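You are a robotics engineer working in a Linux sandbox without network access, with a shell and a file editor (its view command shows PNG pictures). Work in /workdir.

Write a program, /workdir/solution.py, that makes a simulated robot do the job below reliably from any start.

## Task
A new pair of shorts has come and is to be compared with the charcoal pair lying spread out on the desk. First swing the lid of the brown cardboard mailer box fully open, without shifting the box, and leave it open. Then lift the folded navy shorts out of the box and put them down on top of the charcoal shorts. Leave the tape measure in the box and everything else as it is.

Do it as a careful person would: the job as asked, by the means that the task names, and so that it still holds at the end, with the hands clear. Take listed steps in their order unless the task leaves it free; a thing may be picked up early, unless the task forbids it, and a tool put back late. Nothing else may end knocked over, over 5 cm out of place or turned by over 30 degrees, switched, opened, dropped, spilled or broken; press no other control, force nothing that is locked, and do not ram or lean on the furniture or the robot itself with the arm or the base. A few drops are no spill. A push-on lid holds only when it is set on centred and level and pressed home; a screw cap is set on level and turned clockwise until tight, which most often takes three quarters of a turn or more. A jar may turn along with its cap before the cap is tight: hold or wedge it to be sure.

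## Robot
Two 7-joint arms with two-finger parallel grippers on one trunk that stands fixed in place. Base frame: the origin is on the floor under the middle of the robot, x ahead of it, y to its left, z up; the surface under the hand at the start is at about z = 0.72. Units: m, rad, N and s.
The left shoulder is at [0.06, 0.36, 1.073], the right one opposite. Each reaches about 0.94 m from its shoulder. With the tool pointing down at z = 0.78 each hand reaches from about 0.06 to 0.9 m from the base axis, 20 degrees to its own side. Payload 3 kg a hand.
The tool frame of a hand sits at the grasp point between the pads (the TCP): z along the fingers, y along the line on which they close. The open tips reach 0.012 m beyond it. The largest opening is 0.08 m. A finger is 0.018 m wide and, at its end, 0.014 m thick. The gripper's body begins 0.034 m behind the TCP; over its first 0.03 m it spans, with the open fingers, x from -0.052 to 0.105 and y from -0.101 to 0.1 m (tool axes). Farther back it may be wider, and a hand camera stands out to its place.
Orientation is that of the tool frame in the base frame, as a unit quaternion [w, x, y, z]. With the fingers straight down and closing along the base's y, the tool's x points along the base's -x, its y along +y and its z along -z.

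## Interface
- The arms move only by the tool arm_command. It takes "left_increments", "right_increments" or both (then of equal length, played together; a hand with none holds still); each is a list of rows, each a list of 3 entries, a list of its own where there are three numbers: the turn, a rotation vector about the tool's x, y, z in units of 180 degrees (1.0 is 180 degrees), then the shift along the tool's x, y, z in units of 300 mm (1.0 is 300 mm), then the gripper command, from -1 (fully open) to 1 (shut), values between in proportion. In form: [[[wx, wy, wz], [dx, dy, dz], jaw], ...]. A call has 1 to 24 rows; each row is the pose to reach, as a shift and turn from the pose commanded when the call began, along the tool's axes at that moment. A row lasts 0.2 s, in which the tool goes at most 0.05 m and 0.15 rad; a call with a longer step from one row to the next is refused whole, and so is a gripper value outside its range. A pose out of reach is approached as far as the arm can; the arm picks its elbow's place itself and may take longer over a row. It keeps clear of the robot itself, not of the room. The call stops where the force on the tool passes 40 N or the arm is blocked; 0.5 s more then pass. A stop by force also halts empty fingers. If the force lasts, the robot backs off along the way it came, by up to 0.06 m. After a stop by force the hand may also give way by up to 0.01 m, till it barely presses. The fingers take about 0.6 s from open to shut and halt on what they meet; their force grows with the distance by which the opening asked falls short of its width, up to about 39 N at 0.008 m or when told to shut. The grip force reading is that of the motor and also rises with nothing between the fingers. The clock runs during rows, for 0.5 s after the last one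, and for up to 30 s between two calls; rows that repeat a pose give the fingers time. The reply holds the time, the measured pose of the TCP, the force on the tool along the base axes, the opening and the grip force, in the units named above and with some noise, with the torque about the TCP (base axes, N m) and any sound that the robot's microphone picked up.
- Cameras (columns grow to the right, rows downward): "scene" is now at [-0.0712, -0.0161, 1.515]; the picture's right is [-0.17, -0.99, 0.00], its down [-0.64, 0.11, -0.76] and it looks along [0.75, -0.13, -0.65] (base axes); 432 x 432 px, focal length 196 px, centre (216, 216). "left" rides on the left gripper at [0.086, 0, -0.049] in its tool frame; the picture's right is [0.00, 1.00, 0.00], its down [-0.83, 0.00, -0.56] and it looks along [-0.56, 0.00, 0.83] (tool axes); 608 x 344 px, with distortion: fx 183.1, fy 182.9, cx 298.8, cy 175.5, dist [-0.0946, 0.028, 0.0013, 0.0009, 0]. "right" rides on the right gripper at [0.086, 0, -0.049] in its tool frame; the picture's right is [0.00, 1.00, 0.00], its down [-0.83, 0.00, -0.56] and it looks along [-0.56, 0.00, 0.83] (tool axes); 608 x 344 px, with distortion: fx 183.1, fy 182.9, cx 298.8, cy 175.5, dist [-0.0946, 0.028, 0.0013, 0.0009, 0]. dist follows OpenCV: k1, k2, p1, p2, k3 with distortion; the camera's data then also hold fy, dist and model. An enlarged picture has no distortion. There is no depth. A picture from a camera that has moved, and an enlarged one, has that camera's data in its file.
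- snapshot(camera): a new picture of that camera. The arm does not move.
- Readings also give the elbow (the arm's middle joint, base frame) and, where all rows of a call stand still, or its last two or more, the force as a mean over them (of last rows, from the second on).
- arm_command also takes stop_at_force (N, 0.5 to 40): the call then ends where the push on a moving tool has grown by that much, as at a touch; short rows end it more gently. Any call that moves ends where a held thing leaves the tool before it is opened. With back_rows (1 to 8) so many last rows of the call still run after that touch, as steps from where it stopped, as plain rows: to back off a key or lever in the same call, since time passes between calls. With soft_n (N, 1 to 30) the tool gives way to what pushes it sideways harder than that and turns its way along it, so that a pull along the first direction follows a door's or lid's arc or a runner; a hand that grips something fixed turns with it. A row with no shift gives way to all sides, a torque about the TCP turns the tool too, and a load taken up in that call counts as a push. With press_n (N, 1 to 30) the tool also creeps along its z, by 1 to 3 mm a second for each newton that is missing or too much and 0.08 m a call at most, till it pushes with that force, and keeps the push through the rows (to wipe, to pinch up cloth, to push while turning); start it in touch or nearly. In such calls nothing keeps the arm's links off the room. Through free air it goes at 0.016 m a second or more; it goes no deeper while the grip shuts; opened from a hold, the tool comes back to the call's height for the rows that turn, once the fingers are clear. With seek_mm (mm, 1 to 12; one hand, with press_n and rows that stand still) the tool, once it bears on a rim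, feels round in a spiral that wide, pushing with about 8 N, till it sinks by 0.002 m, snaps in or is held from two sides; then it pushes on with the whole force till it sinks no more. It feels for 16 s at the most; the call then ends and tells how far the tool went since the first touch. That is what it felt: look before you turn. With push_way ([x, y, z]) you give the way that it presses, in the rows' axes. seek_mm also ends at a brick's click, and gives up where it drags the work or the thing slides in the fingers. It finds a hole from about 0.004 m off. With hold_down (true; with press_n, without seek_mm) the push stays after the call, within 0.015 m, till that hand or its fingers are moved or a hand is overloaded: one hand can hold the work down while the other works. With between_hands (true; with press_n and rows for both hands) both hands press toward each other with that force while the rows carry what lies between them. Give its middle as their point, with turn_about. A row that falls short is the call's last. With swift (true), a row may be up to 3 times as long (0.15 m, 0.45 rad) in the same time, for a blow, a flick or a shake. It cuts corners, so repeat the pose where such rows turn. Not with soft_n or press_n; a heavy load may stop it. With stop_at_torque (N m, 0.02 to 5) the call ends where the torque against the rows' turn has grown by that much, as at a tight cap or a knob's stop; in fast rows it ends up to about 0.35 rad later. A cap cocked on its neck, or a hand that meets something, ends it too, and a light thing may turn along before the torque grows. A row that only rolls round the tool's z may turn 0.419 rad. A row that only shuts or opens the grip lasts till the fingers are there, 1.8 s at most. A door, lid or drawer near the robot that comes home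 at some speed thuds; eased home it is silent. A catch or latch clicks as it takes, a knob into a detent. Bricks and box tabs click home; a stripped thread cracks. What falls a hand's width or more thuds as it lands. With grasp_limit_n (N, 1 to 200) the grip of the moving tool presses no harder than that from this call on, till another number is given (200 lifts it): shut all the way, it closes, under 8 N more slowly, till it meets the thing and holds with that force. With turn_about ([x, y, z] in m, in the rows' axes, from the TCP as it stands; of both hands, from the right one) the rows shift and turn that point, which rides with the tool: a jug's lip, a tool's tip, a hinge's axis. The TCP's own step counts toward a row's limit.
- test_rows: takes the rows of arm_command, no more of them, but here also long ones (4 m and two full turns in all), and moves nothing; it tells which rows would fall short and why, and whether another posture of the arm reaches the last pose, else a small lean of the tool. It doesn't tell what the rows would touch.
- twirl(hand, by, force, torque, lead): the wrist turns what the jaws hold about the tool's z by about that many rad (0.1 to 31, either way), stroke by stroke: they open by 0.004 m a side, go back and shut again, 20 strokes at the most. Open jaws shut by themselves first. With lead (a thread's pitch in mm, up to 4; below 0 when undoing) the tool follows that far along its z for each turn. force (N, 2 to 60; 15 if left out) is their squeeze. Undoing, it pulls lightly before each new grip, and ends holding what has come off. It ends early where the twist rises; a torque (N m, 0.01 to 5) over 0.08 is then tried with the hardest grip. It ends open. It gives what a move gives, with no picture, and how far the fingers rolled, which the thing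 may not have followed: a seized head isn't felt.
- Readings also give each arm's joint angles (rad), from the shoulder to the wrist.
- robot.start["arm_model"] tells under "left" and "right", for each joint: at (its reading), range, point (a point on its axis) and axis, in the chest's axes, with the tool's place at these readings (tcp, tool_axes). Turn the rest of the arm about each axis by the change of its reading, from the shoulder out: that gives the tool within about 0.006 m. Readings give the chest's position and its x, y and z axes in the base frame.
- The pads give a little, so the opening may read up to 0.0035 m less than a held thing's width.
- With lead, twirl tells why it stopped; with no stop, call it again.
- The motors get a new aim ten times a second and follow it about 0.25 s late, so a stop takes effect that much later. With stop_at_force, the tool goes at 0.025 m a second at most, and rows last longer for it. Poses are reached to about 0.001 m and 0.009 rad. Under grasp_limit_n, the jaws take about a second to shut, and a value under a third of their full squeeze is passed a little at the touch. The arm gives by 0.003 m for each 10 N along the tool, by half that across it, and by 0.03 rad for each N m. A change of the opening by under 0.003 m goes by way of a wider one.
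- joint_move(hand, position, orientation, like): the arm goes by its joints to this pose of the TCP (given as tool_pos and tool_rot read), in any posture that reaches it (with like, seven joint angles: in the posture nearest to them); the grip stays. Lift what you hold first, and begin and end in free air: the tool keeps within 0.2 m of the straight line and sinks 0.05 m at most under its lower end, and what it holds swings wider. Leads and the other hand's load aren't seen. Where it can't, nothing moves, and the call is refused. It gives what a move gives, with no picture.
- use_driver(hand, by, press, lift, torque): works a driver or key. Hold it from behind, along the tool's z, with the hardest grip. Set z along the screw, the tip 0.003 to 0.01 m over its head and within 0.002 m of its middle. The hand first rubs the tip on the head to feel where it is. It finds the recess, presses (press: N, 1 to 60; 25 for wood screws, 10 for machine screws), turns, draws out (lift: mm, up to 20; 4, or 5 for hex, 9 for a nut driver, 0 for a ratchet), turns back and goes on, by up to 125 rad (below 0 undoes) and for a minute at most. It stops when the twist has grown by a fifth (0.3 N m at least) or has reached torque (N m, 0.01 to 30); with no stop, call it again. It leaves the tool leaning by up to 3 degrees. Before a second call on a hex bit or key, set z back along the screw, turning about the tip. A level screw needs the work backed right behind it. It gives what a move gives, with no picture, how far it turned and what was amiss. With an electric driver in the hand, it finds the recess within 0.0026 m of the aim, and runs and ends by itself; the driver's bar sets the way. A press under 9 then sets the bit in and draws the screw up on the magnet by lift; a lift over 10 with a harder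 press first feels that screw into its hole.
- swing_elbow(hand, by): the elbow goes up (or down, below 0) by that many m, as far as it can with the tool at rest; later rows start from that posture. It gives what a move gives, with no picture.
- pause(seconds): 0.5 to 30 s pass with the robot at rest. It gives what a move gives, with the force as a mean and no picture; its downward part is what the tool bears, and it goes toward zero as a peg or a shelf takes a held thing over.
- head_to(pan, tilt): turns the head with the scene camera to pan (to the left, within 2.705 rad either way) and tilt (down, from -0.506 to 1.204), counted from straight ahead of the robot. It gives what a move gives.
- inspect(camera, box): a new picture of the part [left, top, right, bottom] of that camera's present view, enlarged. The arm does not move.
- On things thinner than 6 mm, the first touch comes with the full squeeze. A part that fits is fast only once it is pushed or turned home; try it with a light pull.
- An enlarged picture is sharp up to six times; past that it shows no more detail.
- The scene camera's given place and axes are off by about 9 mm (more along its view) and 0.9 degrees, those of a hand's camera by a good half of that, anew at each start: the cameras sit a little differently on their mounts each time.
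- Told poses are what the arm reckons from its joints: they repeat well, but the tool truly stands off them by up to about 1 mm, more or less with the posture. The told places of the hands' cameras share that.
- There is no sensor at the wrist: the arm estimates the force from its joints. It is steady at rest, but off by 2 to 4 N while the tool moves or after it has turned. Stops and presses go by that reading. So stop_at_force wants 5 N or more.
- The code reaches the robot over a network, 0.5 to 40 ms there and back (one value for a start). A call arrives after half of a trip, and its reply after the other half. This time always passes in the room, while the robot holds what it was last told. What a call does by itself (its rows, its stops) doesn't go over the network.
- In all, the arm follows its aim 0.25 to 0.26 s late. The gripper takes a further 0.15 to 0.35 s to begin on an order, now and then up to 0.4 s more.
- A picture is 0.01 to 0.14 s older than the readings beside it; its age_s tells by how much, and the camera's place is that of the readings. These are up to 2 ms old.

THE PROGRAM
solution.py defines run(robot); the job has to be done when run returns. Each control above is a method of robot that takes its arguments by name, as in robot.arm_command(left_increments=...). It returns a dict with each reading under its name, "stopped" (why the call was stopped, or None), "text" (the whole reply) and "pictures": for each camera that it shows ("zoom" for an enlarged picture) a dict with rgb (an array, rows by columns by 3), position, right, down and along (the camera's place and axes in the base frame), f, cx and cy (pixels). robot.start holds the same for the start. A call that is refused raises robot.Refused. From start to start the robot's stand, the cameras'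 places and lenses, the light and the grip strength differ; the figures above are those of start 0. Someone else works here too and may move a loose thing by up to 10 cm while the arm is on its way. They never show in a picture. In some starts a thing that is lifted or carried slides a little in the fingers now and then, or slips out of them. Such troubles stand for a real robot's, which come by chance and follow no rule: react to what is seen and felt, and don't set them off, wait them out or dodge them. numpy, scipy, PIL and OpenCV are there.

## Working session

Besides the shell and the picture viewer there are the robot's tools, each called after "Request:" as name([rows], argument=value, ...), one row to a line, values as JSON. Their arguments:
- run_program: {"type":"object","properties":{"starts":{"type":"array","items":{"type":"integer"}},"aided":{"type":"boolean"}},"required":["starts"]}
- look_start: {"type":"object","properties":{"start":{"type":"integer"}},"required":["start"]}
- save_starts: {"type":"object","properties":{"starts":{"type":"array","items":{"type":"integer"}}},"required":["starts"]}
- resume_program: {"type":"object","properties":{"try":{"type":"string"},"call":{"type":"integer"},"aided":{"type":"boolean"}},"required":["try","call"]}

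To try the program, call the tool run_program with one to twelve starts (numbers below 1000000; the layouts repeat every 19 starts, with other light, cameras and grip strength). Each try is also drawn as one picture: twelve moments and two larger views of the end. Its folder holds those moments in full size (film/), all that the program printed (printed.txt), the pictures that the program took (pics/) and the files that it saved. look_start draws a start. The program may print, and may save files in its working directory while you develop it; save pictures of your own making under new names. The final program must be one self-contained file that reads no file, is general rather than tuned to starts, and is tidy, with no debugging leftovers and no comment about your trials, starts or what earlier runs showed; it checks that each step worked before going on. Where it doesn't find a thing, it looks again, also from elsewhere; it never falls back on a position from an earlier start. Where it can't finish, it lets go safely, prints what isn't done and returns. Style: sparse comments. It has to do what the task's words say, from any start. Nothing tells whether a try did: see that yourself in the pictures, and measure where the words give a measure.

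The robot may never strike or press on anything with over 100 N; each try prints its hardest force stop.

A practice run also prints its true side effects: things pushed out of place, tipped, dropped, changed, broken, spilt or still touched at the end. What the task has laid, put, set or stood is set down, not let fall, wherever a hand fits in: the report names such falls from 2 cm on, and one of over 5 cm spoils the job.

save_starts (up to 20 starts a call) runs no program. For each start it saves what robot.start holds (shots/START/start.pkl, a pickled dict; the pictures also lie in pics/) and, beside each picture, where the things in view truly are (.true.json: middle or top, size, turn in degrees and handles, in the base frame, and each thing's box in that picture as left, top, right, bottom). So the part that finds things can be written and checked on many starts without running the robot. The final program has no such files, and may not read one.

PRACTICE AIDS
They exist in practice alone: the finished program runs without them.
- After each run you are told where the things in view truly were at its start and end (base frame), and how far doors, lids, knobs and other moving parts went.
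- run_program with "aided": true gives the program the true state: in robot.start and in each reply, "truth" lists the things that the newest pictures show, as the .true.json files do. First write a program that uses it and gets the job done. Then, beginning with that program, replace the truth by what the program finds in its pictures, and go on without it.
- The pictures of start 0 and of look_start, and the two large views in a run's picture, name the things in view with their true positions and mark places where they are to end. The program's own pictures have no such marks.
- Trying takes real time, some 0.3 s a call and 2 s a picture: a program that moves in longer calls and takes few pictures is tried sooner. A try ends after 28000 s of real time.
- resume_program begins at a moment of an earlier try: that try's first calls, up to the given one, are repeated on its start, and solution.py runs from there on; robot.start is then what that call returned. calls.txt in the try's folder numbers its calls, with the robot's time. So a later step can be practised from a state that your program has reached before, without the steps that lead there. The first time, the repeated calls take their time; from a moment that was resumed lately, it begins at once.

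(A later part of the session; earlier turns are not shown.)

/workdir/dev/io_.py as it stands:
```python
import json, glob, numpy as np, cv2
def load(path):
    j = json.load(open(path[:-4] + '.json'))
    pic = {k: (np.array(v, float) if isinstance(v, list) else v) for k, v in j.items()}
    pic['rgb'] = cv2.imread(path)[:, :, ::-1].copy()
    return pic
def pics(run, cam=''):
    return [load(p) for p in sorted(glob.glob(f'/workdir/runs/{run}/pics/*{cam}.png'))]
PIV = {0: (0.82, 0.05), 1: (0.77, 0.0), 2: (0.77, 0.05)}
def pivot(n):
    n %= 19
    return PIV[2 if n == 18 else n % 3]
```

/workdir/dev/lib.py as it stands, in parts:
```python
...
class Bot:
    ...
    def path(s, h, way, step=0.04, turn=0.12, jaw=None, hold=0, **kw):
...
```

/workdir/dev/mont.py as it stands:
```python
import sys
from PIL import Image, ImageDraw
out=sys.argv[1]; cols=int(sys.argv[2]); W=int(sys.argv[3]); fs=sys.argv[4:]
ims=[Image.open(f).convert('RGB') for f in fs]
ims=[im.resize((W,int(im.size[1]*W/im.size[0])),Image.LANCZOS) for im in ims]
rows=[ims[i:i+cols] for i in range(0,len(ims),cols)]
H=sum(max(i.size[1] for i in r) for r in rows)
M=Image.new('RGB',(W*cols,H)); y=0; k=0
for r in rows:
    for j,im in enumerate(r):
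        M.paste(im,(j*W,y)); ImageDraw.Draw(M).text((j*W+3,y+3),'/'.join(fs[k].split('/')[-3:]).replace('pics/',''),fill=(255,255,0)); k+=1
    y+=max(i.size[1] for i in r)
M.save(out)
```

Request:
run_program(starts=[22,23,24,25,26,27,28,29,30,31])

```text
start 22: the program ran to its end; ended at 122 s after 64 calls; force stops 0; side effects: none; picture: runs/020_start22/film.png
truly, at the start (base frame, m): mailer lid middle [0.627, 0.05, 0.812], turned to -0.0 degrees (shut 0.0, open 112.0); charcoal shorts middle [0.739, -0.533, 0.723], its own corners (two of the hem, then the upper outer ends) [[0.495, -0.848, 0.722], [0.672, -0.356, 0.726], [0.975, -0.331, 0.722], [0.975, -0.729, 0.724]], the middle of its top edge [0.975, -0.53, 0.729], 100% lying open
truly, at the end (base frame, m): mailer lid middle [0.893, 0.048, 0.995], turned to 112.0 degrees (shut 0.0, open 112.0); navy shorts middle [0.734, -0.525, 0.748], its own corners (two of the hem, then the upper outer ends) [[0.871, -0.359, 0.726], [0.839, -0.355, 0.726], [0.662, -0.425, 0.732], [0.638, -0.435, 0.739]], the middle of its top edge [0.671, -0.541, 0.726], 27% lying open; charcoal shorts middle [0.739, -0.533, 0.723], its own corners (two of the hem, then the upper outer ends) [[0.495, -0.848, 0.722], [0.672, -0.356, 0.726], [0.975, -0.331, 0.722], [0.975, -0.729, 0.723]], the middle of its top edge [0.975, -0.53, 0.729], 100% lying open
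truly, parts that move: mailer lid turns from 0 (shut) to 112 (open) degrees: -0 at the start, -0 to 112 on the way, 112 at the end; wide desk drawer slides from 0 (shut) to 328 (open) mm: 0 at the start, 0 to 0 on the way, 0 at the end; back pocket zip slides from 0 (shut) to 112 (open) mm: 0 at the start, 0 to 0 on the way, 0 at the end; right top desk drawer slides from 0 (shut) to 367 (open) mm: 0 at the start, 0 to 0 on the way, 0 at the end
DBG see 0.8191 0.0512 -0.002 lid 0 0.98
DBG corner [-0.06  -0.109] [-0.064 -0.104]
DBG pinch [ 0.7445 -0.026   0.7541] 0.0137
DBG hang 0.3226164679696526 0.007
DBG hang 0.3279249280839076 0.0063
DBG navy [ 0.735 -0.524  0.   ] 0.058 0.95 [ 0.739 -0.536  0.   ]

start 23: the program ran to its end; ended at 122 s after 64 calls; force stops 0; side effects: none; picture: runs/020_start23/film.png
truly, at the start (base frame, m): mailer lid middle [0.577, 0.0, 0.812], turned to -0.0 degrees (shut 0.0, open 112.0); charcoal shorts middle [0.689, -0.583, 0.723], its own corners (two of the hem, then the upper outer ends) [[0.445, -0.898, 0.722], [0.622, -0.406, 0.726], [0.925, -0.381, 0.722], [0.925, -0.779, 0.724]], the middle of its top edge [0.925, -0.58, 0.729], 100% lying open
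truly, at the end (base frame, m): mailer lid middle [0.841, -0.001, 0.995], turned to 112.0 degrees (shut 0.0, open 112.0); navy shorts middle [0.712, -0.602, 0.746], its own corners (two of the hem, then the upper outer ends) [[0.811, -0.429, 0.726], [0.791, -0.413, 0.726], [0.659, -0.538, 0.731], [0.627, -0.5, 0.728]], the middle of its top edge [0.629, -0.622, 0.738], 28% lying open; charcoal shorts middle [0.689, -0.583, 0.723], its own corners (two of the hem, then the upper outer ends) [[0.445, -0.898, 0.722], [0.622, -0.406, 0.726], [0.925, -0.381, 0.722], [0.925, -0.779, 0.723]], the middle of its top edge [0.925, -0.58, 0.729], 100% lying open
truly, parts that move: mailer lid turns from 0 (shut) to 112 (open) degrees: -0 at the start, -0 to 112 on the way, 112 at the end; back pocket zip slides from 0 (shut) to 112 (open) mm: 0 at the start, 0 to 0 on the way, 0 at the end
DBG see 0.7693 -0.0038 -0.003 lid -0 0.97
DBG corner [-0.057 -0.116] [-0.064 -0.106]
DBG pinch [ 0.6929 -0.0806  0.7505] 0.0175
DBG hang 0.3344857784054437 0.0112
DBG hang 0.31514708479841747 0.0109
DBG navy [ 0.714 -0.583  0.   ] 0.062 0.98 [ 0.685 -0.583  0.   ]

start 24: the program ran to its end; ended at 125 s after 64 calls; force stops 0; side effects: none; picture: runs/020_start24/film.png
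truly, at the start (base frame, m): mailer lid middle [0.577, 0.05, 0.812], turned to -0.0 degrees (shut 0.0, open 112.0); charcoal shorts middle [0.689, -0.533, 0.723], its own corners (two of the hem, then the upper outer ends) [[0.445, -0.848, 0.722], [0.622, -0.356, 0.726], [0.925, -0.331, 0.722], [0.925, -0.729, 0.724]], the middle of its top edge [0.925, -0.53, 0.729], 100% lying open
truly, at the end (base frame, m): mailer lid middle [0.842, 0.048, 0.995], turned to 112.0 degrees (shut 0.0, open 112.0); navy shorts middle [0.702, -0.55, 0.745], its own corners (two of the hem, then the upper outer ends) [[0.815, -0.396, 0.726], [0.754, -0.38, 0.726], [0.678, -0.431, 0.741], [0.687, -0.429, 0.758]], the middle of its top edge [0.541, -0.555, 0.73], 28% lying open; charcoal shorts middle [0.689, -0.533, 0.723], its own corners (two of the hem, then the upper outer ends) [[0.445, -0.848, 0.722], [0.623, -0.356, 0.726], [0.925, -0.331, 0.722], [0.925, -0.729, 0.723]], the middle of its top edge [0.925, -0.53, 0.729], 100% lying open
truly, parts that move: mailer lid turns from 0 (shut) to 112 (open) degrees: -0 at the start, -0 to 112 on the way, 112 at the end
DBG see 0.7728 0.0479 -0.005 lid 0 1.0
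DBG corner [-0.062 -0.106] [-0.057 -0.116]
DBG pinch [ 0.6896 -0.0251  0.7508] 0.0224
DBG hang 0.30515366190436666 0.0084
DBG hang 0.28718343745412356 0.008
DBG navy [ 0.717 -0.549  0.   ] 0.063 0.96 [ 0.699 -0.552  0.   ]

start 25: the program ran to its end; ended at 123 s after 64 calls; force stops 0; side effects: none; picture: runs/020_start25/film.png
truly, at the start (base frame, m): mailer lid middle [0.627, 0.05, 0.812], turned to -0.0 degrees (shut 0.0, open 112.0); charcoal shorts middle [0.739, -0.533, 0.723], its own corners (two of the hem, then the upper outer ends) [[0.495, -0.848, 0.722], [0.672, -0.356, 0.726], [0.975, -0.331, 0.722], [0.975, -0.729, 0.724]], the middle of its top edge [0.975, -0.53, 0.729], 100% lying open
truly, at the end (base frame, m): mailer lid middle [0.891, 0.049, 0.995], turned to 112.0 degrees (shut 0.0, open 112.0); navy shorts middle [0.773, -0.561, 0.741], its own corners (two of the hem, then the upper outer ends) [[0.907, -0.406, 0.726], [0.864, -0.386, 0.726], [0.711, -0.426, 0.726], [0.711, -0.442, 0.751]], the middle of its top edge [0.598, -0.589, 0.725], 30% lying open; charcoal shorts middle [0.739, -0.533, 0.723], its own corners (two of the hem, then the upper outer ends) [[0.495, -0.848, 0.722], [0.672, -0.356, 0.726], [0.975, -0.331, 0.722], [0.975, -0.729, 0.723]], the middle of its top edge [0.975, -0.53, 0.729], 100% lying open
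truly, parts that move: mailer lid turns from 0 (shut) to 112 (open) degrees: -0 at the start, -0 to 112 on the way, 112 at the end; wide desk drawer slides from 0 (shut) to 328 (open) mm: 0 at the start, 0 to 0 on the way, 0 at the end; back pocket zip slides from 0 (shut) to 112 (open) mm: 0 at the start, 0 to 0 on the way, 0 at the end; right top desk drawer slides from 0 (shut) to 367 (open) mm: 0 at the start, 0 to 0 on the way, 0 at the end
DBG corner [-0.066 -0.112] [-0.051 -0.122]
DBG pinch [ 0.7344 -0.0247  0.7508] 0.0161
DBG hang 0.2837681169887998 0.008
DBG hang 0.3266178909965418 0.0076
DBG navy [ 0.786 -0.564  0.   ] 0.062 0.98 [ 0.754 -0.555  0.   ]

start 26: the program ran to its end; ended at 121 s after 64 calls; force stops 0; side effects: none; picture: runs/020_start26/film.png
truly, at the start (base frame, m): mailer lid middle [0.577, 0.0, 0.812], turned to -0.0 degrees (shut 0.0, open 112.0); charcoal shorts middle [0.688, -0.583, 0.723], its own corners (two of the hem, then the upper outer ends) [[0.445, -0.898, 0.722], [0.622, -0.406, 0.726], [0.925, -0.381, 0.722], [0.925, -0.78, 0.724]], the middle of its top edge [0.924, -0.58, 0.729], 100% lying open
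truly, at the end (base frame, m): mailer lid middle [0.842, -0.002, 0.995], turned to 112.0 degrees (shut 0.0, open 112.0); navy shorts middle [0.7, -0.575, 0.746], its own corners (two of the hem, then the upper outer ends) [[0.86, -0.436, 0.726], [0.714, -0.405, 0.725], [0.689, -0.466, 0.735], [0.681, -0.463, 0.745]], the middle of its top edge [0.535, -0.581, 0.721], 30% lying open; charcoal shorts middle [0.688, -0.583, 0.723], its own corners (two of the hem, then the upper outer ends) [[0.445, -0.898, 0.722], [0.622, -0.406, 0.726], [0.925, -0.381, 0.722], [0.925, -0.78, 0.723]], the middle of its top edge [0.924, -0.58, 0.729], 100% lying open
truly, parts that move: mailer lid turns from 0 (shut) to 112 (open) degrees: -0 at the start, -0 to 112 on the way, 112 at the end; back pocket zip slides from 0 (shut) to 112 (open) mm: 0 at the start, 0 to 0 on the way, 0 at the end
DBG corner [-0.06  -0.109] [-0.065 -0.104]
DBG pinch [ 0.6949 -0.0751  0.753 ] 0.0224
DBG hang 0.31981147592698234 0.0065
DBG hang 0.32427264533181765 0.0065
DBG navy [ 0.711 -0.561  0.   ] 0.062 0.95 [ 0.694 -0.584  0.   ]

start 27: the program ran to its end; ended at 123 s after 64 calls; force stops 0; side effects: none; picture: runs/020_start27/film.png
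truly, at the start (base frame, m): mailer lid middle [0.577, 0.05, 0.812], turned to -0.0 degrees (shut 0.0, open 112.0); charcoal shorts middle [0.689, -0.533, 0.723], its own corners (two of the hem, then the upper outer ends) [[0.445, -0.848, 0.722], [0.622, -0.356, 0.726], [0.925, -0.331, 0.722], [0.925, -0.73, 0.724]], the middle of its top edge [0.924, -0.53, 0.729], 100% lying open
truly, at the end (base frame, m): mailer lid middle [0.841, 0.048, 0.995], turned to 112.0 degrees (shut 0.0, open 112.0); navy shorts middle [0.697, -0.523, 0.741], its own corners (two of the hem, then the upper outer ends) [[0.803, -0.356, 0.726], [0.732, -0.335, 0.726], [0.708, -0.403, 0.73], [0.723, -0.412, 0.742]], the middle of its top edge [0.548, -0.501, 0.735], 28% lying open; charcoal shorts middle [0.688, -0.533, 0.723], its own corners (two of the hem, then the upper outer ends) [[0.445, -0.848, 0.722], [0.622, -0.356, 0.726], [0.925, -0.331, 0.722], [0.925, -0.73, 0.723]], the middle of its top edge [0.924, -0.53, 0.729], 100% lying open
truly, parts that move: mailer lid turns from 0 (shut) to 112 (open) degrees: -0 at the start, -0 to 112 on the way, 112 at the end; back pocket zip slides from 0 (shut) to 112 (open) mm: 0 at the start, 0 to 0 on the way, 0 at the end
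DBG see 0.7627 0.0485 0.001 lid -0 0.97
DBG corner [-0.058 -0.109] [-0.058 -0.104]
DBG pinch [ 0.6939 -0.0263  0.7501] 0.0241
DBG hang 0.32586402348351695 0.0098
DBG hang 0.3244532925548186 0.0091
DBG navy [ 0.706 -0.502  0.   ] 0.058 0.96 [ 0.693 -0.535  0.   ]

start 28: the program ran to its end; ended at 122 s after 64 calls; force stops 0; side effects: none; picture: runs/020_start28/film.png
truly, at the start (base frame, m): mailer lid middle [0.627, 0.05, 0.812], turned to -0.0 degrees (shut 0.0, open 112.0); charcoal shorts middle [0.739, -0.533, 0.723], its own corners (two of the hem, then the upper outer ends) [[0.495, -0.848, 0.722], [0.672, -0.356, 0.726], [0.975, -0.331, 0.722], [0.975, -0.73, 0.724]], the middle of its top edge [0.974, -0.53, 0.729], 100% lying open
truly, at the end (base frame, m): mailer lid middle [0.891, 0.049, 0.995], turned to 112.0 degrees (shut 0.0, open 112.0); navy shorts middle [0.758, -0.547, 0.743], its own corners (two of the hem, then the upper outer ends) [[0.876, -0.387, 0.726], [0.829, -0.369, 0.726], [0.743, -0.424, 0.726], [0.757, -0.433, 0.74]], the middle of its top edge [0.592, -0.541, 0.728], 28% lying open; charcoal shorts middle [0.738, -0.533, 0.723], its own corners (two of the hem, then the upper outer ends) [[0.495, -0.848, 0.722], [0.672, -0.356, 0.726], [0.975, -0.331, 0.722], [0.975, -0.73, 0.723]], the middle of its top edge [0.974, -0.53, 0.729], 100% lying open
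truly, parts that move: mailer lid turns from 0 (shut) to 112 (open) degrees: -0 at the start, -0 to 112 on the way, 112 at the end; wide desk drawer slides from 0 (shut) to 328 (open) mm: 0 at the start, 0 to 0 on the way, 0 at the end; right top desk drawer slides from 0 (shut) to 367 (open) mm: 0 at the start, 0 to 0 on the way, 0 at the end
DBG corner [-0.062 -0.115] [-0.067 -0.12 ]
DBG pinch [ 0.7389 -0.0252  0.7511] 0.02
DBG hang 0.3265980803921522 0.0096
DBG hang 0.32584824015972136 0.0091
DBG navy [ 0.761 -0.541  0.   ] 0.062 0.96 [ 0.738 -0.547  0.   ]

start 29: the program ran to its end; ended at 124 s after 64 calls; force stops 0; side effects: none; picture: runs/020_start29/film.png
truly, at the start (base frame, m): mailer lid middle [0.577, 0.0, 0.812], turned to -0.0 degrees (shut 0.0, open 112.0); charcoal shorts middle [0.688, -0.583, 0.723], its own corners (two of the hem, then the upper outer ends) [[0.445, -0.898, 0.722], [0.622, -0.406, 0.726], [0.925, -0.381, 0.722], [0.925, -0.78, 0.724]], the middle of its top edge [0.924, -0.58, 0.729], 100% lying open
truly, at the end (base frame, m): mailer lid middle [0.843, -0.002, 0.995], turned to 112.0 degrees (shut 0.0, open 112.0); navy shorts middle [0.699, -0.595, 0.746], its own corners (two of the hem, then the upper outer ends) [[0.844, -0.458, 0.726], [0.735, -0.441, 0.725], [0.682, -0.47, 0.728], [0.682, -0.47, 0.739]], the middle of its top edge [0.535, -0.599, 0.722], 28% lying open; charcoal shorts middle [0.688, -0.583, 0.723], its own corners (two of the hem, then the upper outer ends) [[0.445, -0.898, 0.722], [0.622, -0.406, 0.726], [0.925, -0.381, 0.722], [0.925, -0.78, 0.723]], the middle of its top edge [0.924, -0.58, 0.729], 100% lying open
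truly, parts that move: mailer lid turns from 0 (shut) to 112 (open) degrees: -0 at the start, -0 to 112 on the way, 112 at the end; back pocket zip slides from 0 (shut) to 112 (open) mm: 0 at the start, 0 to 0 on the way, 0 at the end
DBG see 0.7756 0.0013 -0.006 lid 0 1.0
DBG corner [-0.06  -0.108] [-0.06  -0.113]
DBG pinch [ 0.6944 -0.0757  0.7513] 0.0226
DBG hang 0.31496892102206686 0.0074
DBG hang 0.2986504975871147 0.007
DBG navy [ 0.706 -0.596  0.   ] 0.06 0.96 [ 0.696 -0.601  0.   ]

start 30: the program ran to its end; ended at 122 s after 64 calls; force stops 0; side effects: none; picture: runs/020_start30/film.png
truly, at the start (base frame, m): mailer lid middle [0.577, 0.05, 0.812], turned to -0.0 degrees (shut 0.0, open 112.0); charcoal shorts middle [0.689, -0.533, 0.723], its own corners (two of the hem, then the upper outer ends) [[0.445, -0.848, 0.722], [0.622, -0.356, 0.726], [0.925, -0.331, 0.722], [0.925, -0.73, 0.724]], the middle of its top edge [0.924, -0.53, 0.729], 100% lying open
truly, at the end (base frame, m): mailer lid middle [0.843, 0.048, 0.995], turned to 112.0 degrees (shut 0.0, open 112.0); navy shorts middle [0.692, -0.541, 0.738], its own corners (two of the hem, then the upper outer ends) [[0.82, -0.375, 0.726], [0.736, -0.346, 0.726], [0.605, -0.42, 0.726], [0.652, -0.416, 0.73]], the middle of its top edge [0.514, -0.558, 0.743], 34% lying open; charcoal shorts middle [0.688, -0.533, 0.723], its own corners (two of the hem, then the upper outer ends) [[0.445, -0.848, 0.722], [0.622, -0.356, 0.726], [0.925, -0.331, 0.722], [0.925, -0.73, 0.723]], the middle of its top edge [0.924, -0.53, 0.729], 100% lying open
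truly, parts that move: mailer lid turns from 0 (shut) to 112 (open) degrees: -0 at the start, -0 to 112 on the way, 112 at the end
DBG see 0.7687 0.0558 0.001 lid -0 0.98
DBG corner [-0.06 -0.11] [-0.065 -0.115]
DBG pinch [ 0.6948 -0.0257  0.751 ] 0.0229
DBG hang 0.330226616239781 0.0096
DBG hang 0.32687834402064664 0.0091
DBG navy [ 0.698 -0.53   0.   ] 0.072 0.95 [ 0.688 -0.545  0.   ]

start 31: the program ran to its end; ended at 123 s after 64 calls; force stops 0; side effects: none; picture: runs/020_start31/film.png
truly, at the start (base frame, m): mailer lid middle [0.627, 0.05, 0.812], turned to -0.0 degrees (shut 0.0, open 112.0); charcoal shorts middle [0.739, -0.533, 0.723], its own corners (two of the hem, then the upper outer ends) [[0.495, -0.848, 0.722], [0.672, -0.356, 0.726], [0.975, -0.331, 0.722], [0.975, -0.73, 0.724]], the middle of its top edge [0.974, -0.53, 0.729], 100% lying open
truly, at the end (base frame, m): mailer lid middle [0.892, 0.048, 0.995], turned to 112.0 degrees (shut 0.0, open 112.0); navy shorts middle [0.758, -0.536, 0.743], its own corners (two of the hem, then the upper outer ends) [[0.899, -0.378, 0.726], [0.849, -0.365, 0.725], [0.715, -0.41, 0.736], [0.748, -0.422, 0.755]], the middle of its top edge [0.592, -0.539, 0.737], 30% lying open; charcoal shorts middle [0.738, -0.533, 0.723], its own corners (two of the hem, then the upper outer ends) [[0.495, -0.848, 0.722], [0.672, -0.356, 0.726], [0.975, -0.331, 0.722], [0.975, -0.73, 0.723]], the middle of its top edge [0.974, -0.53, 0.729], 100% lying open
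truly, parts that move: mailer lid turns from 0 (shut) to 112 (open) degrees: -0 at the start, -0 to 112 on the way, 112 at the end; wide desk drawer slides from 0 (shut) to 328 (open) mm: 0 at the start, 0 to 0 on the way, 0 at the end; back pocket zip slides from 0 (shut) to 112 (open) mm: 0 at the start, 0 to 0 on the way, 0 at the end; right top desk drawer slides from 0 (shut) to 367 (open) mm: 0 at the start, 0 to 0 on the way, 0 at the end
DBG see 0.8164 0.0444 0.011 lid 0 1.0
DBG corner [-0.064 -0.112] [-0.064 -0.107]
DBG pinch [ 0.7393 -0.0253  0.7503] 0.0225
DBG hang 0.31322344184473994 0.0105
DBG hang 0.31926205057228807 0.0099
DBG navy [ 0.768 -0.525  0.   ] 0.058 0.96 [ 0.743 -0.539  0.   ]
```

```bash
cd /workdir && python3 - <<'E'
import sys; sys.path.insert(0,'dev')
from io_ import *; from main import *
ims=[]
for n in range(22,32):
    p=pics(f'020_start{n}','right')[-1]
    im=p['rgb'][0:260,150:460]
    im=(255*(im/255)**0.6).astype(np.uint8)
    ims.append(cv2.resize(im,None,fx=1.1,fy=1.1))
M=np.vstack([np.hstack(ims[i:i+5]) for i in (0,5)])
cv2.imwrite('pics/m.png',M[:,:,::-1])
E
```

```text
(no output)
```

View /workdir/pics/m.png

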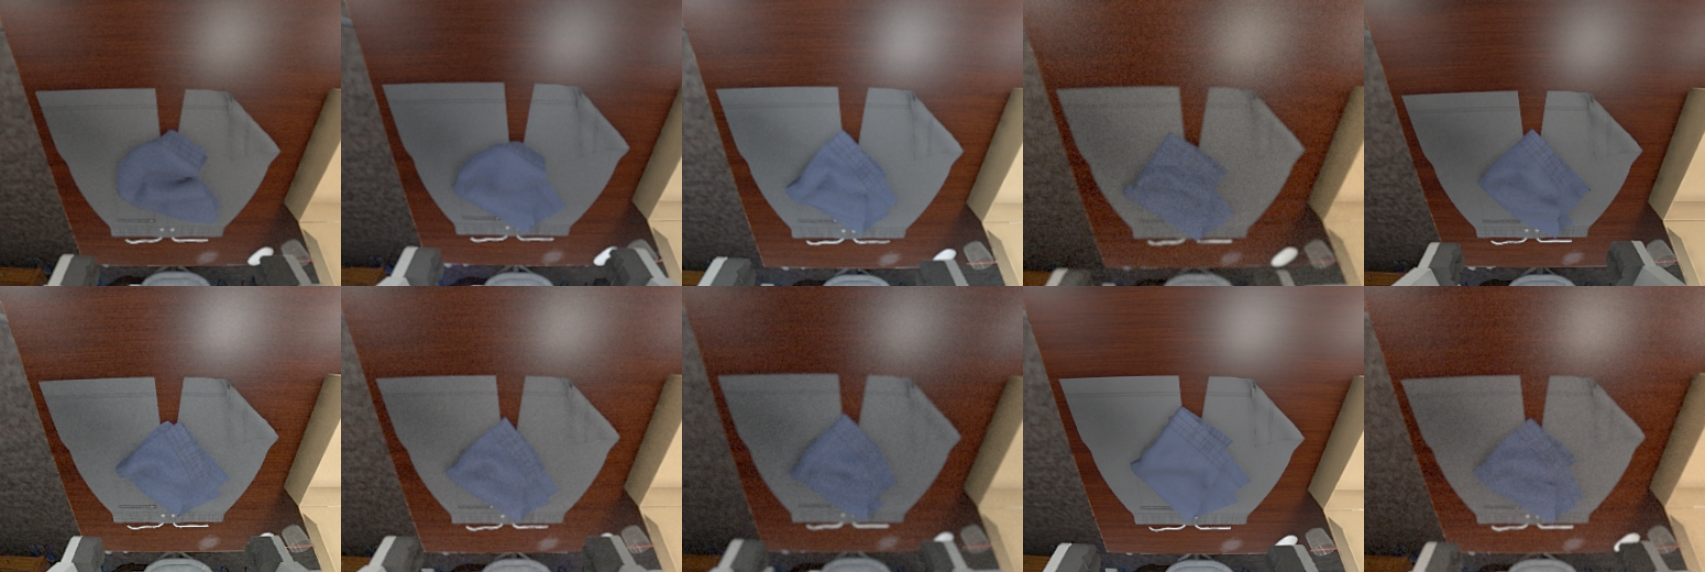

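```bash
cd /workdir && cat > dev/mkinject.py <<'E'
import pickle, sys, numpy as np
plan=dict(a.split(':') for a in sys.argv[1:])
keys={}
for n,sc in plan.items():
    st=pickle.load(open(f'/workdir/shots/{n}/start.pkl','rb'))
    keys[tuple(round(float(v),4) for v in st['left_tool_pos'])]=sc
src=open('/workdir/dev/main.py').read()
src+='''

PLAN = %r
WHEN = dict(A=lambda p, q: p[2] > 0.83, B=lambda p, q: p[2] > 1.15, C=lambda p, q: p[1] < q[1] - 0.12,
            D=lambda p, q: p[1] < q[1] - 0.22, E=lambda p, q: p[2] < 0.97 and p[1] < q[1] - 0.3, F=lambda p, q: p[2] > 0.98,
            G=lambda p, q: p[2] > 0.77)


class Wrap:
    def __init__(self, robot):
        self.r, self.last, self.q = robot, robot.start, None
        here = np.array(robot.start['left_tool_pos'])
        self.todo = list(PLAN[min(PLAN, key=lambda k: np.linalg.norm(here - k))])
        print('scenario', self.todo)

    def __getattr__(self, name):
        return getattr(self.r, name)

    def arm_command(self, **kw):
        rows = kw.get('right_increments')
        if rows and self.todo and rows[0][2] > 0 and 0.001 < self.last['right_finger_gap'] < 0.05:
            pos = np.array(self.last['right_tool_pos'])
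            self.q = pos if self.q is None else self.q
            axes = Rotation.from_quat(np.roll(self.last['right_tool_rot'], -1)).as_matrix()
            for k, row in enumerate(rows):
                if WHEN[self.todo[0]](pos + axes @ row[1] * 0.3, self.q):
                    self.todo.pop(0)
                    self.r.arm_command(right_increments=rows[:k + 1])
                    self.r.arm_command(right_increments=[[[0, 0, 0], [0, 0, 0], -0.3]] * 6)
                    self.last = dict(self.r.arm_command(right_increments=[[[0, 0, 0], [0, 0, 0], 1]] * 6))
                    self.last['stopped'] = 'injected'
                    return self.last
        self.last = self.r.arm_command(**kw)
        return self.last


real_run = run


def run(robot):
    real_run(Wrap(robot))
''' % keys
open('/workdir/solution.py','w').write(src)
E
cp solution.py dev/good_020.py; python3 dev/mkinject.py 0:A 1:B 2:C 3:D 4:E 5:F
```

```text
(no output)
```

Request:
run_program(starts=[0,1,2,3,4,5])

```text
start 0: the program ran to its end; ended at 162 s after 83 calls; force stops 0; side effects: none; picture: runs/021_start0/film.png
truly, at the start (base frame, m): mailer lid middle [0.627, 0.05, 0.812], turned to -0.0 degrees (shut 0.0, open 112.0); charcoal shorts middle [0.739, -0.533, 0.723], its own corners (two of the hem, then the upper outer ends) [[0.495, -0.848, 0.722], [0.672, -0.356, 0.726], [0.975, -0.331, 0.722], [0.975, -0.73, 0.724]], the middle of its top edge [0.974, -0.53, 0.729], 100% lying open
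truly, at the end (base frame, m): mailer lid middle [0.891, 0.049, 0.995], turned to 112.0 degrees (shut 0.0, open 112.0); navy shorts middle [0.76, -0.53, 0.747], its own corners (two of the hem, then the upper outer ends) [[0.826, -0.346, 0.725], [0.805, -0.377, 0.726], [0.715, -0.436, 0.725], [0.696, -0.442, 0.731]], the middle of its top edge [0.636, -0.52, 0.722], 26% lying open; charcoal shorts middle [0.739, -0.533, 0.723], its own corners (two of the hem, then the upper outer ends) [[0.495, -0.848, 0.722], [0.672, -0.356, 0.726], [0.975, -0.331, 0.722], [0.975, -0.73, 0.723]], the middle of its top edge [0.974, -0.53, 0.729], 100% lying open
truly, parts that move: mailer lid turns from 0 (shut) to 112 (open) degrees: -0 at the start, -0 to 112 on the way, 112 at the end; wide desk drawer slides from 0 (shut) to 328 (open) mm: 0 at the start, 0 to 0 on the way, 0 at the end; right top desk drawer slides from 0 (shut) to 367 (open) mm: 0 at the start, 0 to 0 on the way, 0 at the end
scenario ['A']
DBG corner [-0.057 -0.111] [-0.062 -0.111]
DBG pinch [ 0.744  -0.031   0.7506] 0.0211
DBG stop right injected [ 0.7297 -0.0204  0.8279] 0.0
DBG slipped [ 0.7297 -0.0204  0.8279]
DBG navy [0.657 0.052 0.   ] 0.052 0.0 [ 0.745 -0.55   0.   ]
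DBG corner [-0.052 -0.131] [-0.057 -0.131]
DBG pinch [ 0.7492 -0.0356  0.7569] 0.0067
DBG hang 0.3082426088486854 0.0061
DBG hang 0.3456091272520807 0.0059
DBG navy [ 0.762 -0.54   0.   ] 0.057 0.96 [ 0.745 -0.55   0.   ]

start 1: the program ran to its end; ended at 172 s after 86 calls; force stops 0; side effects: none; picture: runs/021_start1/film.png
truly, at the start (base frame, m): mailer lid middle [0.577, 0.0, 0.812], turned to -0.0 degrees (shut 0.0, open 112.0); charcoal shorts middle [0.688, -0.583, 0.723], its own corners (two of the hem, then the upper outer ends) [[0.445, -0.898, 0.722], [0.622, -0.406, 0.726], [0.925, -0.381, 0.722], [0.925, -0.78, 0.724]], the middle of its top edge [0.924, -0.58, 0.729], 100% lying open
truly, at the end (base frame, m): mailer lid middle [0.841, -0.002, 0.995], turned to 112.0 degrees (shut 0.0, open 112.0); navy shorts middle [0.677, -0.524, 0.748], its own corners (two of the hem, then the upper outer ends) [[0.68, -0.418, 0.726], [0.532, -0.633, 0.74], [0.688, -0.421, 0.735], [0.773, -0.38, 0.725]], the middle of its top edge [0.742, -0.37, 0.769], 31% lying open; charcoal shorts middle [0.688, -0.583, 0.723], its own corners (two of the hem, then the upper outer ends) [[0.445, -0.898, 0.722], [0.622, -0.406, 0.726], [0.925, -0.381, 0.722], [0.925, -0.78, 0.723]], the middle of its top edge [0.924, -0.58, 0.729], 100% lying open
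truly, parts that move: mailer lid turns from 0 (shut) to 112 (open) degrees: -0 at the start, -0 to 112 on the way, 112 at the end; back pocket zip slides from 0 (shut) to 112 (open) mm: 0 at the start, 0 to 0 on the way, 0 at the end
scenario ['B']
DBG see 0.7726 0.0099 0.001 lid 0 0.95
DBG corner [-0.059 -0.109] [-0.064 -0.109]
DBG pinch [ 0.6946 -0.0744  0.7529] 0.0092
DBG stop right injected [ 0.606  -0.0098  1.1544] 0.0
DBG slipped [ 0.606  -0.0098  1.1544]
DBG navy [ 0.568 -0.022  0.   ] 0.042 0.0 [ 0.689 -0.592  0.   ]
DBG corner [-0.109 -0.129] [-0.094 -0.138]
DBG pinch [ 0.6436 -0.0883  0.7484] 0.0051
DBG hang 0.43594528438853797 0.0051
DBG hang 0.41835562274488214 0.0051
DBG hang 0.4182106052115808 0.0051
DBG navy [ 0.666 -0.534  0.   ] 0.065 0.97 [ 0.689 -0.592  0.   ]

start 2: the program ran to its end; ended at 169 s after 86 calls; force stops 0; side effects: mailer was pushed out of place; picture: runs/021_start2/film.png
truly, at the start (base frame, m): mailer lid middle [0.577, 0.05, 0.812], turned to -0.0 degrees (shut 0.0, open 112.0); charcoal shorts middle [0.689, -0.533, 0.723], its own corners (two of the hem, then the upper outer ends) [[0.445, -0.848, 0.722], [0.622, -0.356, 0.726], [0.925, -0.331, 0.722], [0.925, -0.73, 0.724]], the middle of its top edge [0.924, -0.53, 0.729], 100% lying open
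truly, at the end (base frame, m): mailer lid middle [0.972, -0.396, 1.004], turned to 111.7 degrees (shut 0.0, open 112.0); navy shorts middle [0.716, -0.52, 0.782], its own corners (two of the hem, then the upper outer ends) [[0.781, -0.489, 0.726], [0.765, -0.477, 0.735], [0.717, -0.402, 0.824], [0.674, -0.413, 0.826]], the middle of its top edge [0.617, -0.444, 0.762], 17% lying open; charcoal shorts middle [0.687, -0.539, 0.723], its own corners (two of the hem, then the upper outer ends) [[0.445, -0.848, 0.722], [0.612, -0.37, 0.726], [0.917, -0.344, 0.722], [0.924, -0.73, 0.723]], the middle of its top edge [0.921, -0.535, 0.73], 97% lying open
truly, parts that move: mailer lid turns from 0 (shut) to 112 (open) degrees: -0 at the start, -0 to 112 on the way, 111.7 at the end
scenario ['C']
DBG see 0.7681 0.0533 0.006 lid 0 0.98
DBG corner [-0.063 -0.114] [-0.063 -0.114]
DBG pinch [ 0.6887 -0.0242  0.753 ] 0.021
DBG hang 0.3229256038573072 0.0067
DBG stop right injected [ 0.6595 -0.1503  1.2111] 0.0
DBG slipped [ 0.6595 -0.1503  1.2111]
DBG navy [ 0.705 -0.11   0.   ] 0.052 0.02 [ 0.693 -0.537  0.   ]
DBG stop right stopped in row 23 (right hand): the force on the tool changed by as much as was asked; the commanded pose now  [ 0.7357 -0.2169  0.7902] 0.0801
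DBG anywhere [ 0.735 -0.215  0.   ] 89.88964555551873 0.732 [ 0.7349 -0.2157  0.7899] 0.009
DBG hang 0.275047799601686 0.0053
DBG hang 0.28243934318413466 0.0048
DBG navy [ 0.753 -0.518  0.   ] 0.058 1.0 [ 0.693 -0.537  0.   ]
DBG see None 0.12
DBG see 0.9235 -0.3595 -0.699 lid 112 0.58
Not done: check the box at the end (the tape measure is not seen in the box).

start 3: the program ran to its end; ended at 162 s after 83 calls; force stops 0; side effects: none; picture: runs/021_start3/film.png
truly, at the start (base frame, m): mailer lid middle [0.627, 0.05, 0.812], turned to -0.0 degrees (shut 0.0, open 112.0); charcoal shorts middle [0.739, -0.533, 0.723], its own corners (two of the hem, then the upper outer ends) [[0.495, -0.848, 0.722], [0.672, -0.356, 0.726], [0.975, -0.331, 0.722], [0.975, -0.73, 0.724]], the middle of its top edge [0.974, -0.53, 0.729], 100% lying open
truly, at the end (base frame, m): mailer lid middle [0.894, 0.038, 0.995], turned to 112.0 degrees (shut 0.0, open 112.0); navy shorts middle [0.749, -0.546, 0.747], its own corners (two of the hem, then the upper outer ends) [[0.843, -0.471, 0.725], [0.849, -0.441, 0.726], [0.796, -0.442, 0.726], [0.813, -0.443, 0.738]], the middle of its top edge [0.633, -0.413, 0.74], 24% lying open; charcoal shorts middle [0.738, -0.534, 0.723], its own corners (two of the hem, then the upper outer ends) [[0.495, -0.848, 0.722], [0.672, -0.355, 0.726], [0.974, -0.332, 0.722], [0.975, -0.73, 0.723]], the middle of its top edge [0.974, -0.531, 0.729], 100% lying open
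truly, parts that move: mailer lid turns from 0 (shut) to 112 (open) degrees: -0 at the start, -0 to 112 on the way, 112 at the end; wide desk drawer slides from 0 (shut) to 328 (open) mm: 0 at the start, 0 to 0 on the way, 0 at the end; right top desk drawer slides from 0 (shut) to 367 (open) mm: 0 at the start, 0 to 0 on the way, 0 at the end
scenario ['D']
DBG see 0.8205 0.0448 -0.007 lid -0 0.97
DBG corner [-0.056 -0.113] [-0.061 -0.11 ]
DBG pinch [ 0.7434 -0.0296  0.7531] 0.0234
DBG hang 0.31914779746117505 0.0109
DBG stop right injected [ 0.7455 -0.2671  1.2099] 0.0
DBG slipped [ 0.7455 -0.2671  1.2099]
DBG navy [ 0.735 -0.274  0.   ] 0.051 0.58 [ 0.743 -0.542  0.   ]
DBG stop right stopped in row 5 (right hand): the force on the tool changed by as much as was asked; the commanded pose now l [ 0.7558 -0.2843  0.7613] 0.0799
DBG anywhere [ 0.755 -0.285  0.   ] -0.2258050597160957 0.732 [ 0.7553 -0.2843  0.7622] 0.0132
DBG hang 0.2124610740291374 0.0116
DBG hang 0.20345744728431447 0.0106
DBG navy [ 0.751 -0.54   0.   ] 0.053 0.97 [ 0.743 -0.542  0.   ]

start 4: the program ran to its end; ended at 173 s after 86 calls; force stops 0; side effects: none; picture: runs/021_start4/film.png
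truly, at the start (base frame, m): mailer lid middle [0.577, 0.0, 0.812], turned to -0.0 degrees (shut 0.0, open 112.0); charcoal shorts middle [0.688, -0.583, 0.723], its own corners (two of the hem, then the upper outer ends) [[0.445, -0.898, 0.722], [0.622, -0.406, 0.726], [0.925, -0.381, 0.722], [0.925, -0.78, 0.724]], the middle of its top edge [0.924, -0.58, 0.729], 100% lying open
truly, at the end (base frame, m): mailer lid middle [0.842, -0.001, 0.995], turned to 112.0 degrees (shut 0.0, open 112.0); navy shorts middle [0.7, -0.624, 0.75], its own corners (two of the hem, then the upper outer ends) [[0.84, -0.576, 0.726], [0.83, -0.556, 0.726], [0.734, -0.499, 0.725], [0.754, -0.496, 0.751]], the middle of its top edge [0.559, -0.493, 0.74], 25% lying open; charcoal shorts middle [0.687, -0.593, 0.723], its own corners (two of the hem, then the upper outer ends) [[0.444, -0.899, 0.722], [0.622, -0.42, 0.726], [0.918, -0.391, 0.722], [0.923, -0.79, 0.722]], the middle of its top edge [0.921, -0.591, 0.729], 97% lying open
truly, parts that move: mailer lid turns from 0 (shut) to 112 (open) degrees: -0 at the start, -0 to 112 on the way, 112 at the end
scenario ['E']
DBG see 0.7765 -0.0078 -0.004 lid 0 1.0
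DBG corner [-0.059 -0.11 ] [-0.069 -0.11 ]
DBG pinch [ 0.6942 -0.0748  0.752 ] 0.0175
DBG hang 0.3081026577859527 0.0064
DBG hang 0.32303272354670365 0.0052
DBG stop right injected [ 0.698  -0.4798  0.9691] 0.0
DBG slipped [ 0.698  -0.4798  0.9691]
DBG navy [ 0.688 -0.499  0.   ] 0.043 0.99 [ 0.688 -0.599  0.   ]
DBG stop right stopped in row 5 (right hand): the force on the tool changed by as much as was asked; the commanded pose now l [ 0.6765 -0.5096  0.7639] 0.0797
DBG anywhere [ 0.675 -0.51   0.   ] -0.7898138735239361 0.732 [ 0.6756 -0.5092  0.7648] 0.0146
DBG hang 0.1763946705094539 0.0107
DBG hang 0.17348551096695086 0.0101
DBG navy [ 0.688 -0.622  0.   ] 0.054 0.96 [ 0.688 -0.609  0.   ]

start 5: the program ran to its end; ended at 194 s after 97 calls; force stops 0; side effects: none; picture: runs/021_start5/film.png
truly, at the start (base frame, m): mailer lid middle [0.577, 0.05, 0.812], turned to -0.0 degrees (shut 0.0, open 112.0); charcoal shorts middle [0.689, -0.533, 0.723], its own corners (two of the hem, then the upper outer ends) [[0.445, -0.848, 0.722], [0.622, -0.356, 0.726], [0.925, -0.331, 0.722], [0.925, -0.729, 0.724]], the middle of its top edge [0.925, -0.53, 0.729], 100% lying open
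truly, at the end (base frame, m): mailer lid middle [0.842, 0.047, 0.995], turned to 112.0 degrees (shut 0.0, open 112.0); navy shorts middle [0.729, -0.557, 0.752], its own corners (two of the hem, then the upper outer ends) [[0.878, -0.423, 0.727], [0.867, -0.41, 0.728], [0.688, -0.469, 0.778], [0.694, -0.48, 0.796]], the middle of its top edge [0.567, -0.51, 0.723], 25% lying open; charcoal shorts middle [0.689, -0.533, 0.723], its own corners (two of the hem, then the upper outer ends) [[0.445, -0.848, 0.722], [0.622, -0.356, 0.726], [0.925, -0.331, 0.722], [0.925, -0.729, 0.723]], the middle of its top edge [0.925, -0.53, 0.729], 100% lying open
truly, parts that move: mailer lid turns from 0 (shut) to 112 (open) degrees: -0 at the start, -0 to 112 on the way, 112 at the end
scenario ['F']
DBG corner [-0.058 -0.107] [-0.053 -0.107]
DBG pinch [ 0.6948 -0.0257  0.7523] 0.0188
DBG stop right injected [0.6432 0.0119 0.9865] 0.0
DBG slipped [0.6432 0.0119 0.9865]
DBG navy [0.642 0.048 0.   ] 0.042 0.0 [ 0.702 -0.543  0.   ]
DBG corner [-0.043 -0.122] [-0.047 -0.127]
DBG pinch [ 0.7084 -0.0409  0.772 ] 0.0
DBG slipped [ 0.7084 -0.0409  0.772 ]
DBG navy [0.64  0.045 0.   ] 0.041 0.0 [ 0.702 -0.543  0.   ]
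DBG stop right stopped in row 5 (right hand): the force on the tool changed by as much as was asked; the commanded pose now l [0.6413 0.0202 0.7617] 0.0799
DBG anywhere [0.64 0.02 0.  ] -0.5394979751421691 0.728 [0.6414 0.0192 0.7629] 0.0105
DBG hang 0.2735905317848474 0.0094
DBG hang 0.2648046161104767 0.0091
DBG navy [ 0.744 -0.548  0.   ] 0.054 0.97 [ 0.702 -0.543  0.   ]
```

```bash
cd /workdir && ls runs/021_start2/pics | grep png | tr '\n' ' '; python3 dev/mont.py pics/m.png 2 800 $(ls runs/021_start2/pics/*_right.png | sed -n '4,5p') $(ls runs/021_start3/pics/*_right.png | sed -n '4,5p') $(ls runs/021_start1/pics/*_right.png | sed -n '4,5p')
```

```text
000_left.png 000_right.png 000_scene.png 003_left.png 006_left.png 009_left.png 012_left.png 014_left.png 027_left.png 029_left.png 038_left.png 042_right.png 047_left.png 051_right.png 052_left.png 061_left.png 072_right.png 074_left.png 077_right.png 085_left.png 088_left.png 100_right.png 102_left.png 104_left.png 
```

View /workdir/pics/m.png

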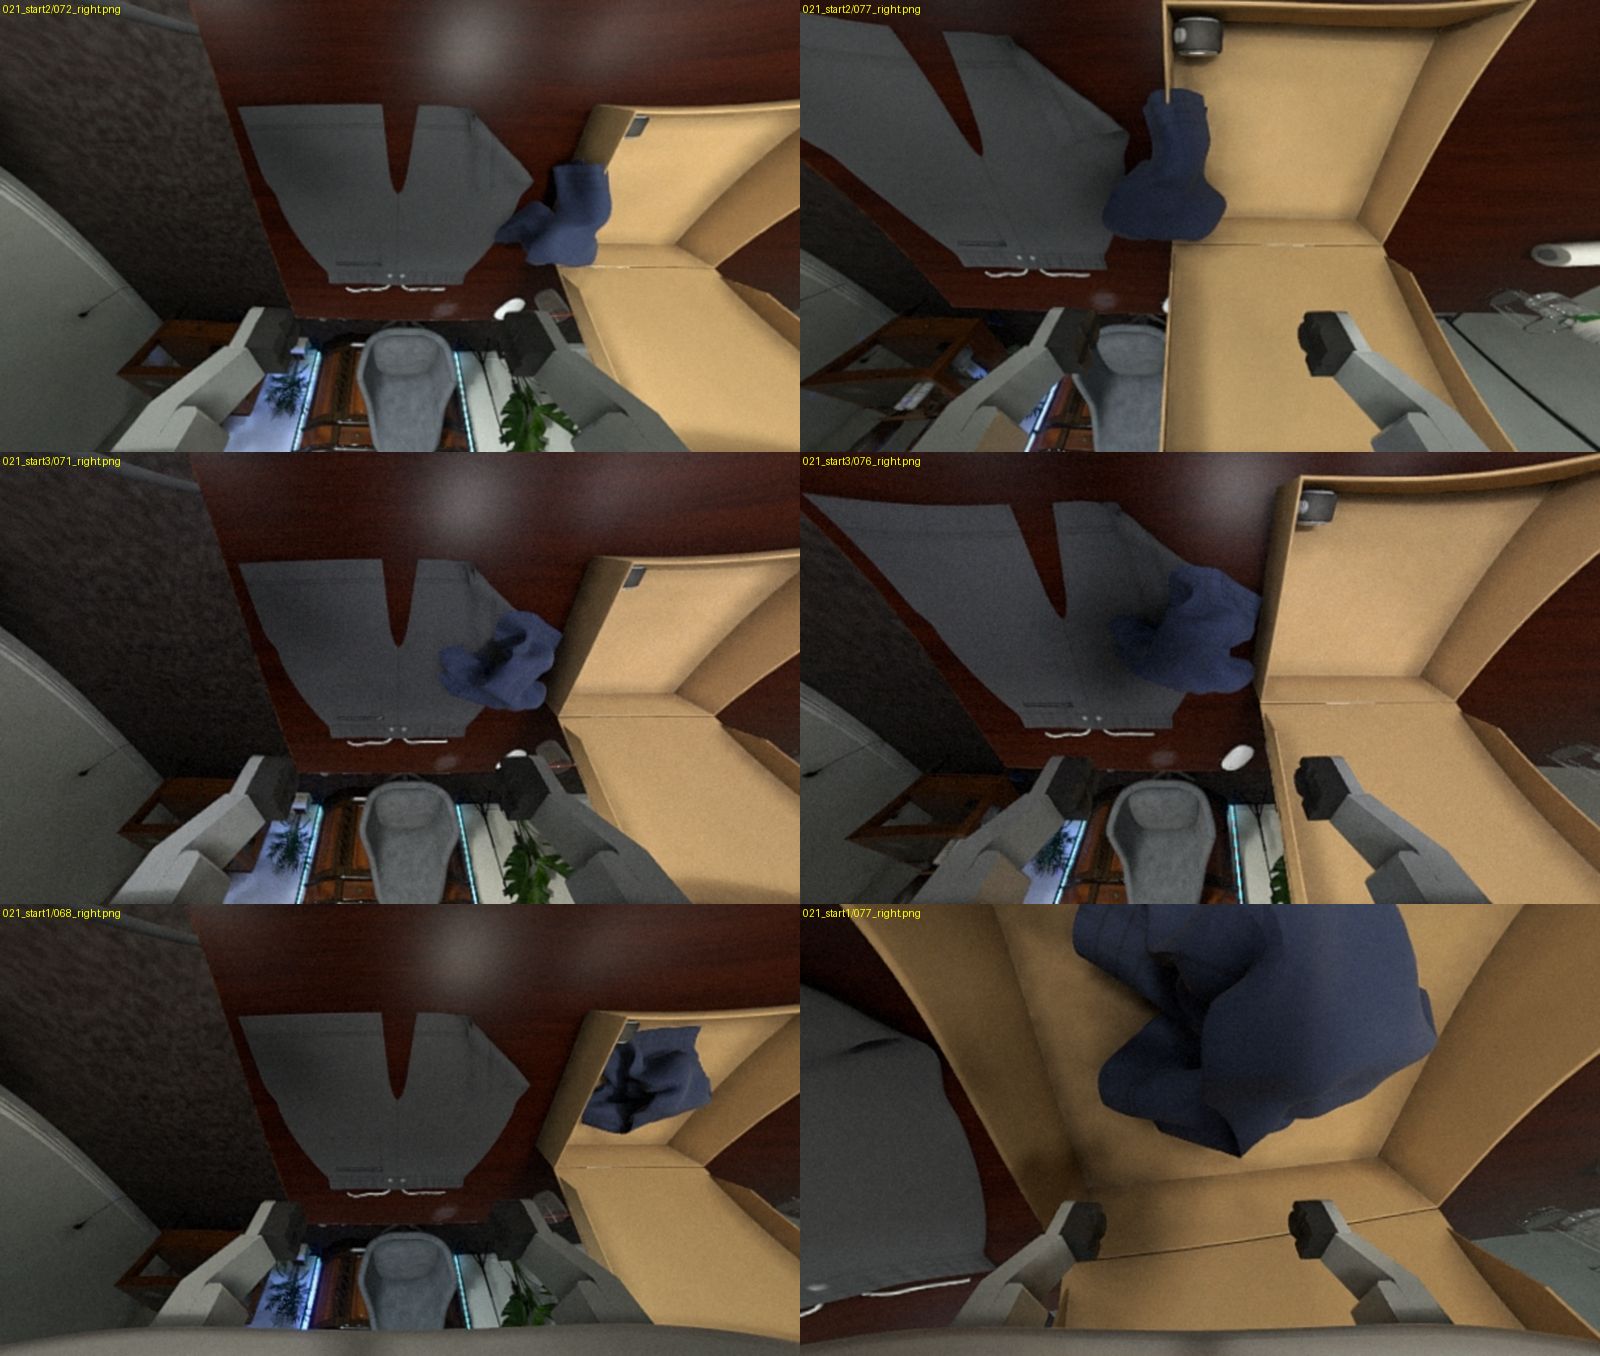

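```bash
cd /workdir && python3 dev/mont.py pics/m.png 2 800 runs/021_start2/pics/{074,085,088}_left.png runs/021_start2/pics/100_right.png; ls runs/021_start2/film; sed -n '55,75p' runs/021_start2/calls.txt
```

```text
00_0s.png
01_14s.png
02_32s.png
03_42s.png
04_54s.png
05_65s.png
06_88s.png
07_98s.png
08_110s.png
09_129s.png
10_156s.png
11_169s.png
55 104.2 s snapshot
56 107.0 s arm_command
57 107.0 s snapshot
58 110.4 s arm_command
59 110.4 s snapshot
60 114.0 s arm_command
61 119.2 s arm_command
62 122.1 s arm_command
63 124.4 s arm_command
64 129.1 s arm_command
65 129.2 s snapshot
66 132.2 s arm_command
67 134.7 s arm_command
68 134.8 s snapshot
69 137.3 s arm_command
70 142.6 s arm_command
71 144.2 s arm_command
72 147.7 s arm_command
73 149.4 s arm_command
74 150.9 s arm_command
75 153.7 s arm_command
```

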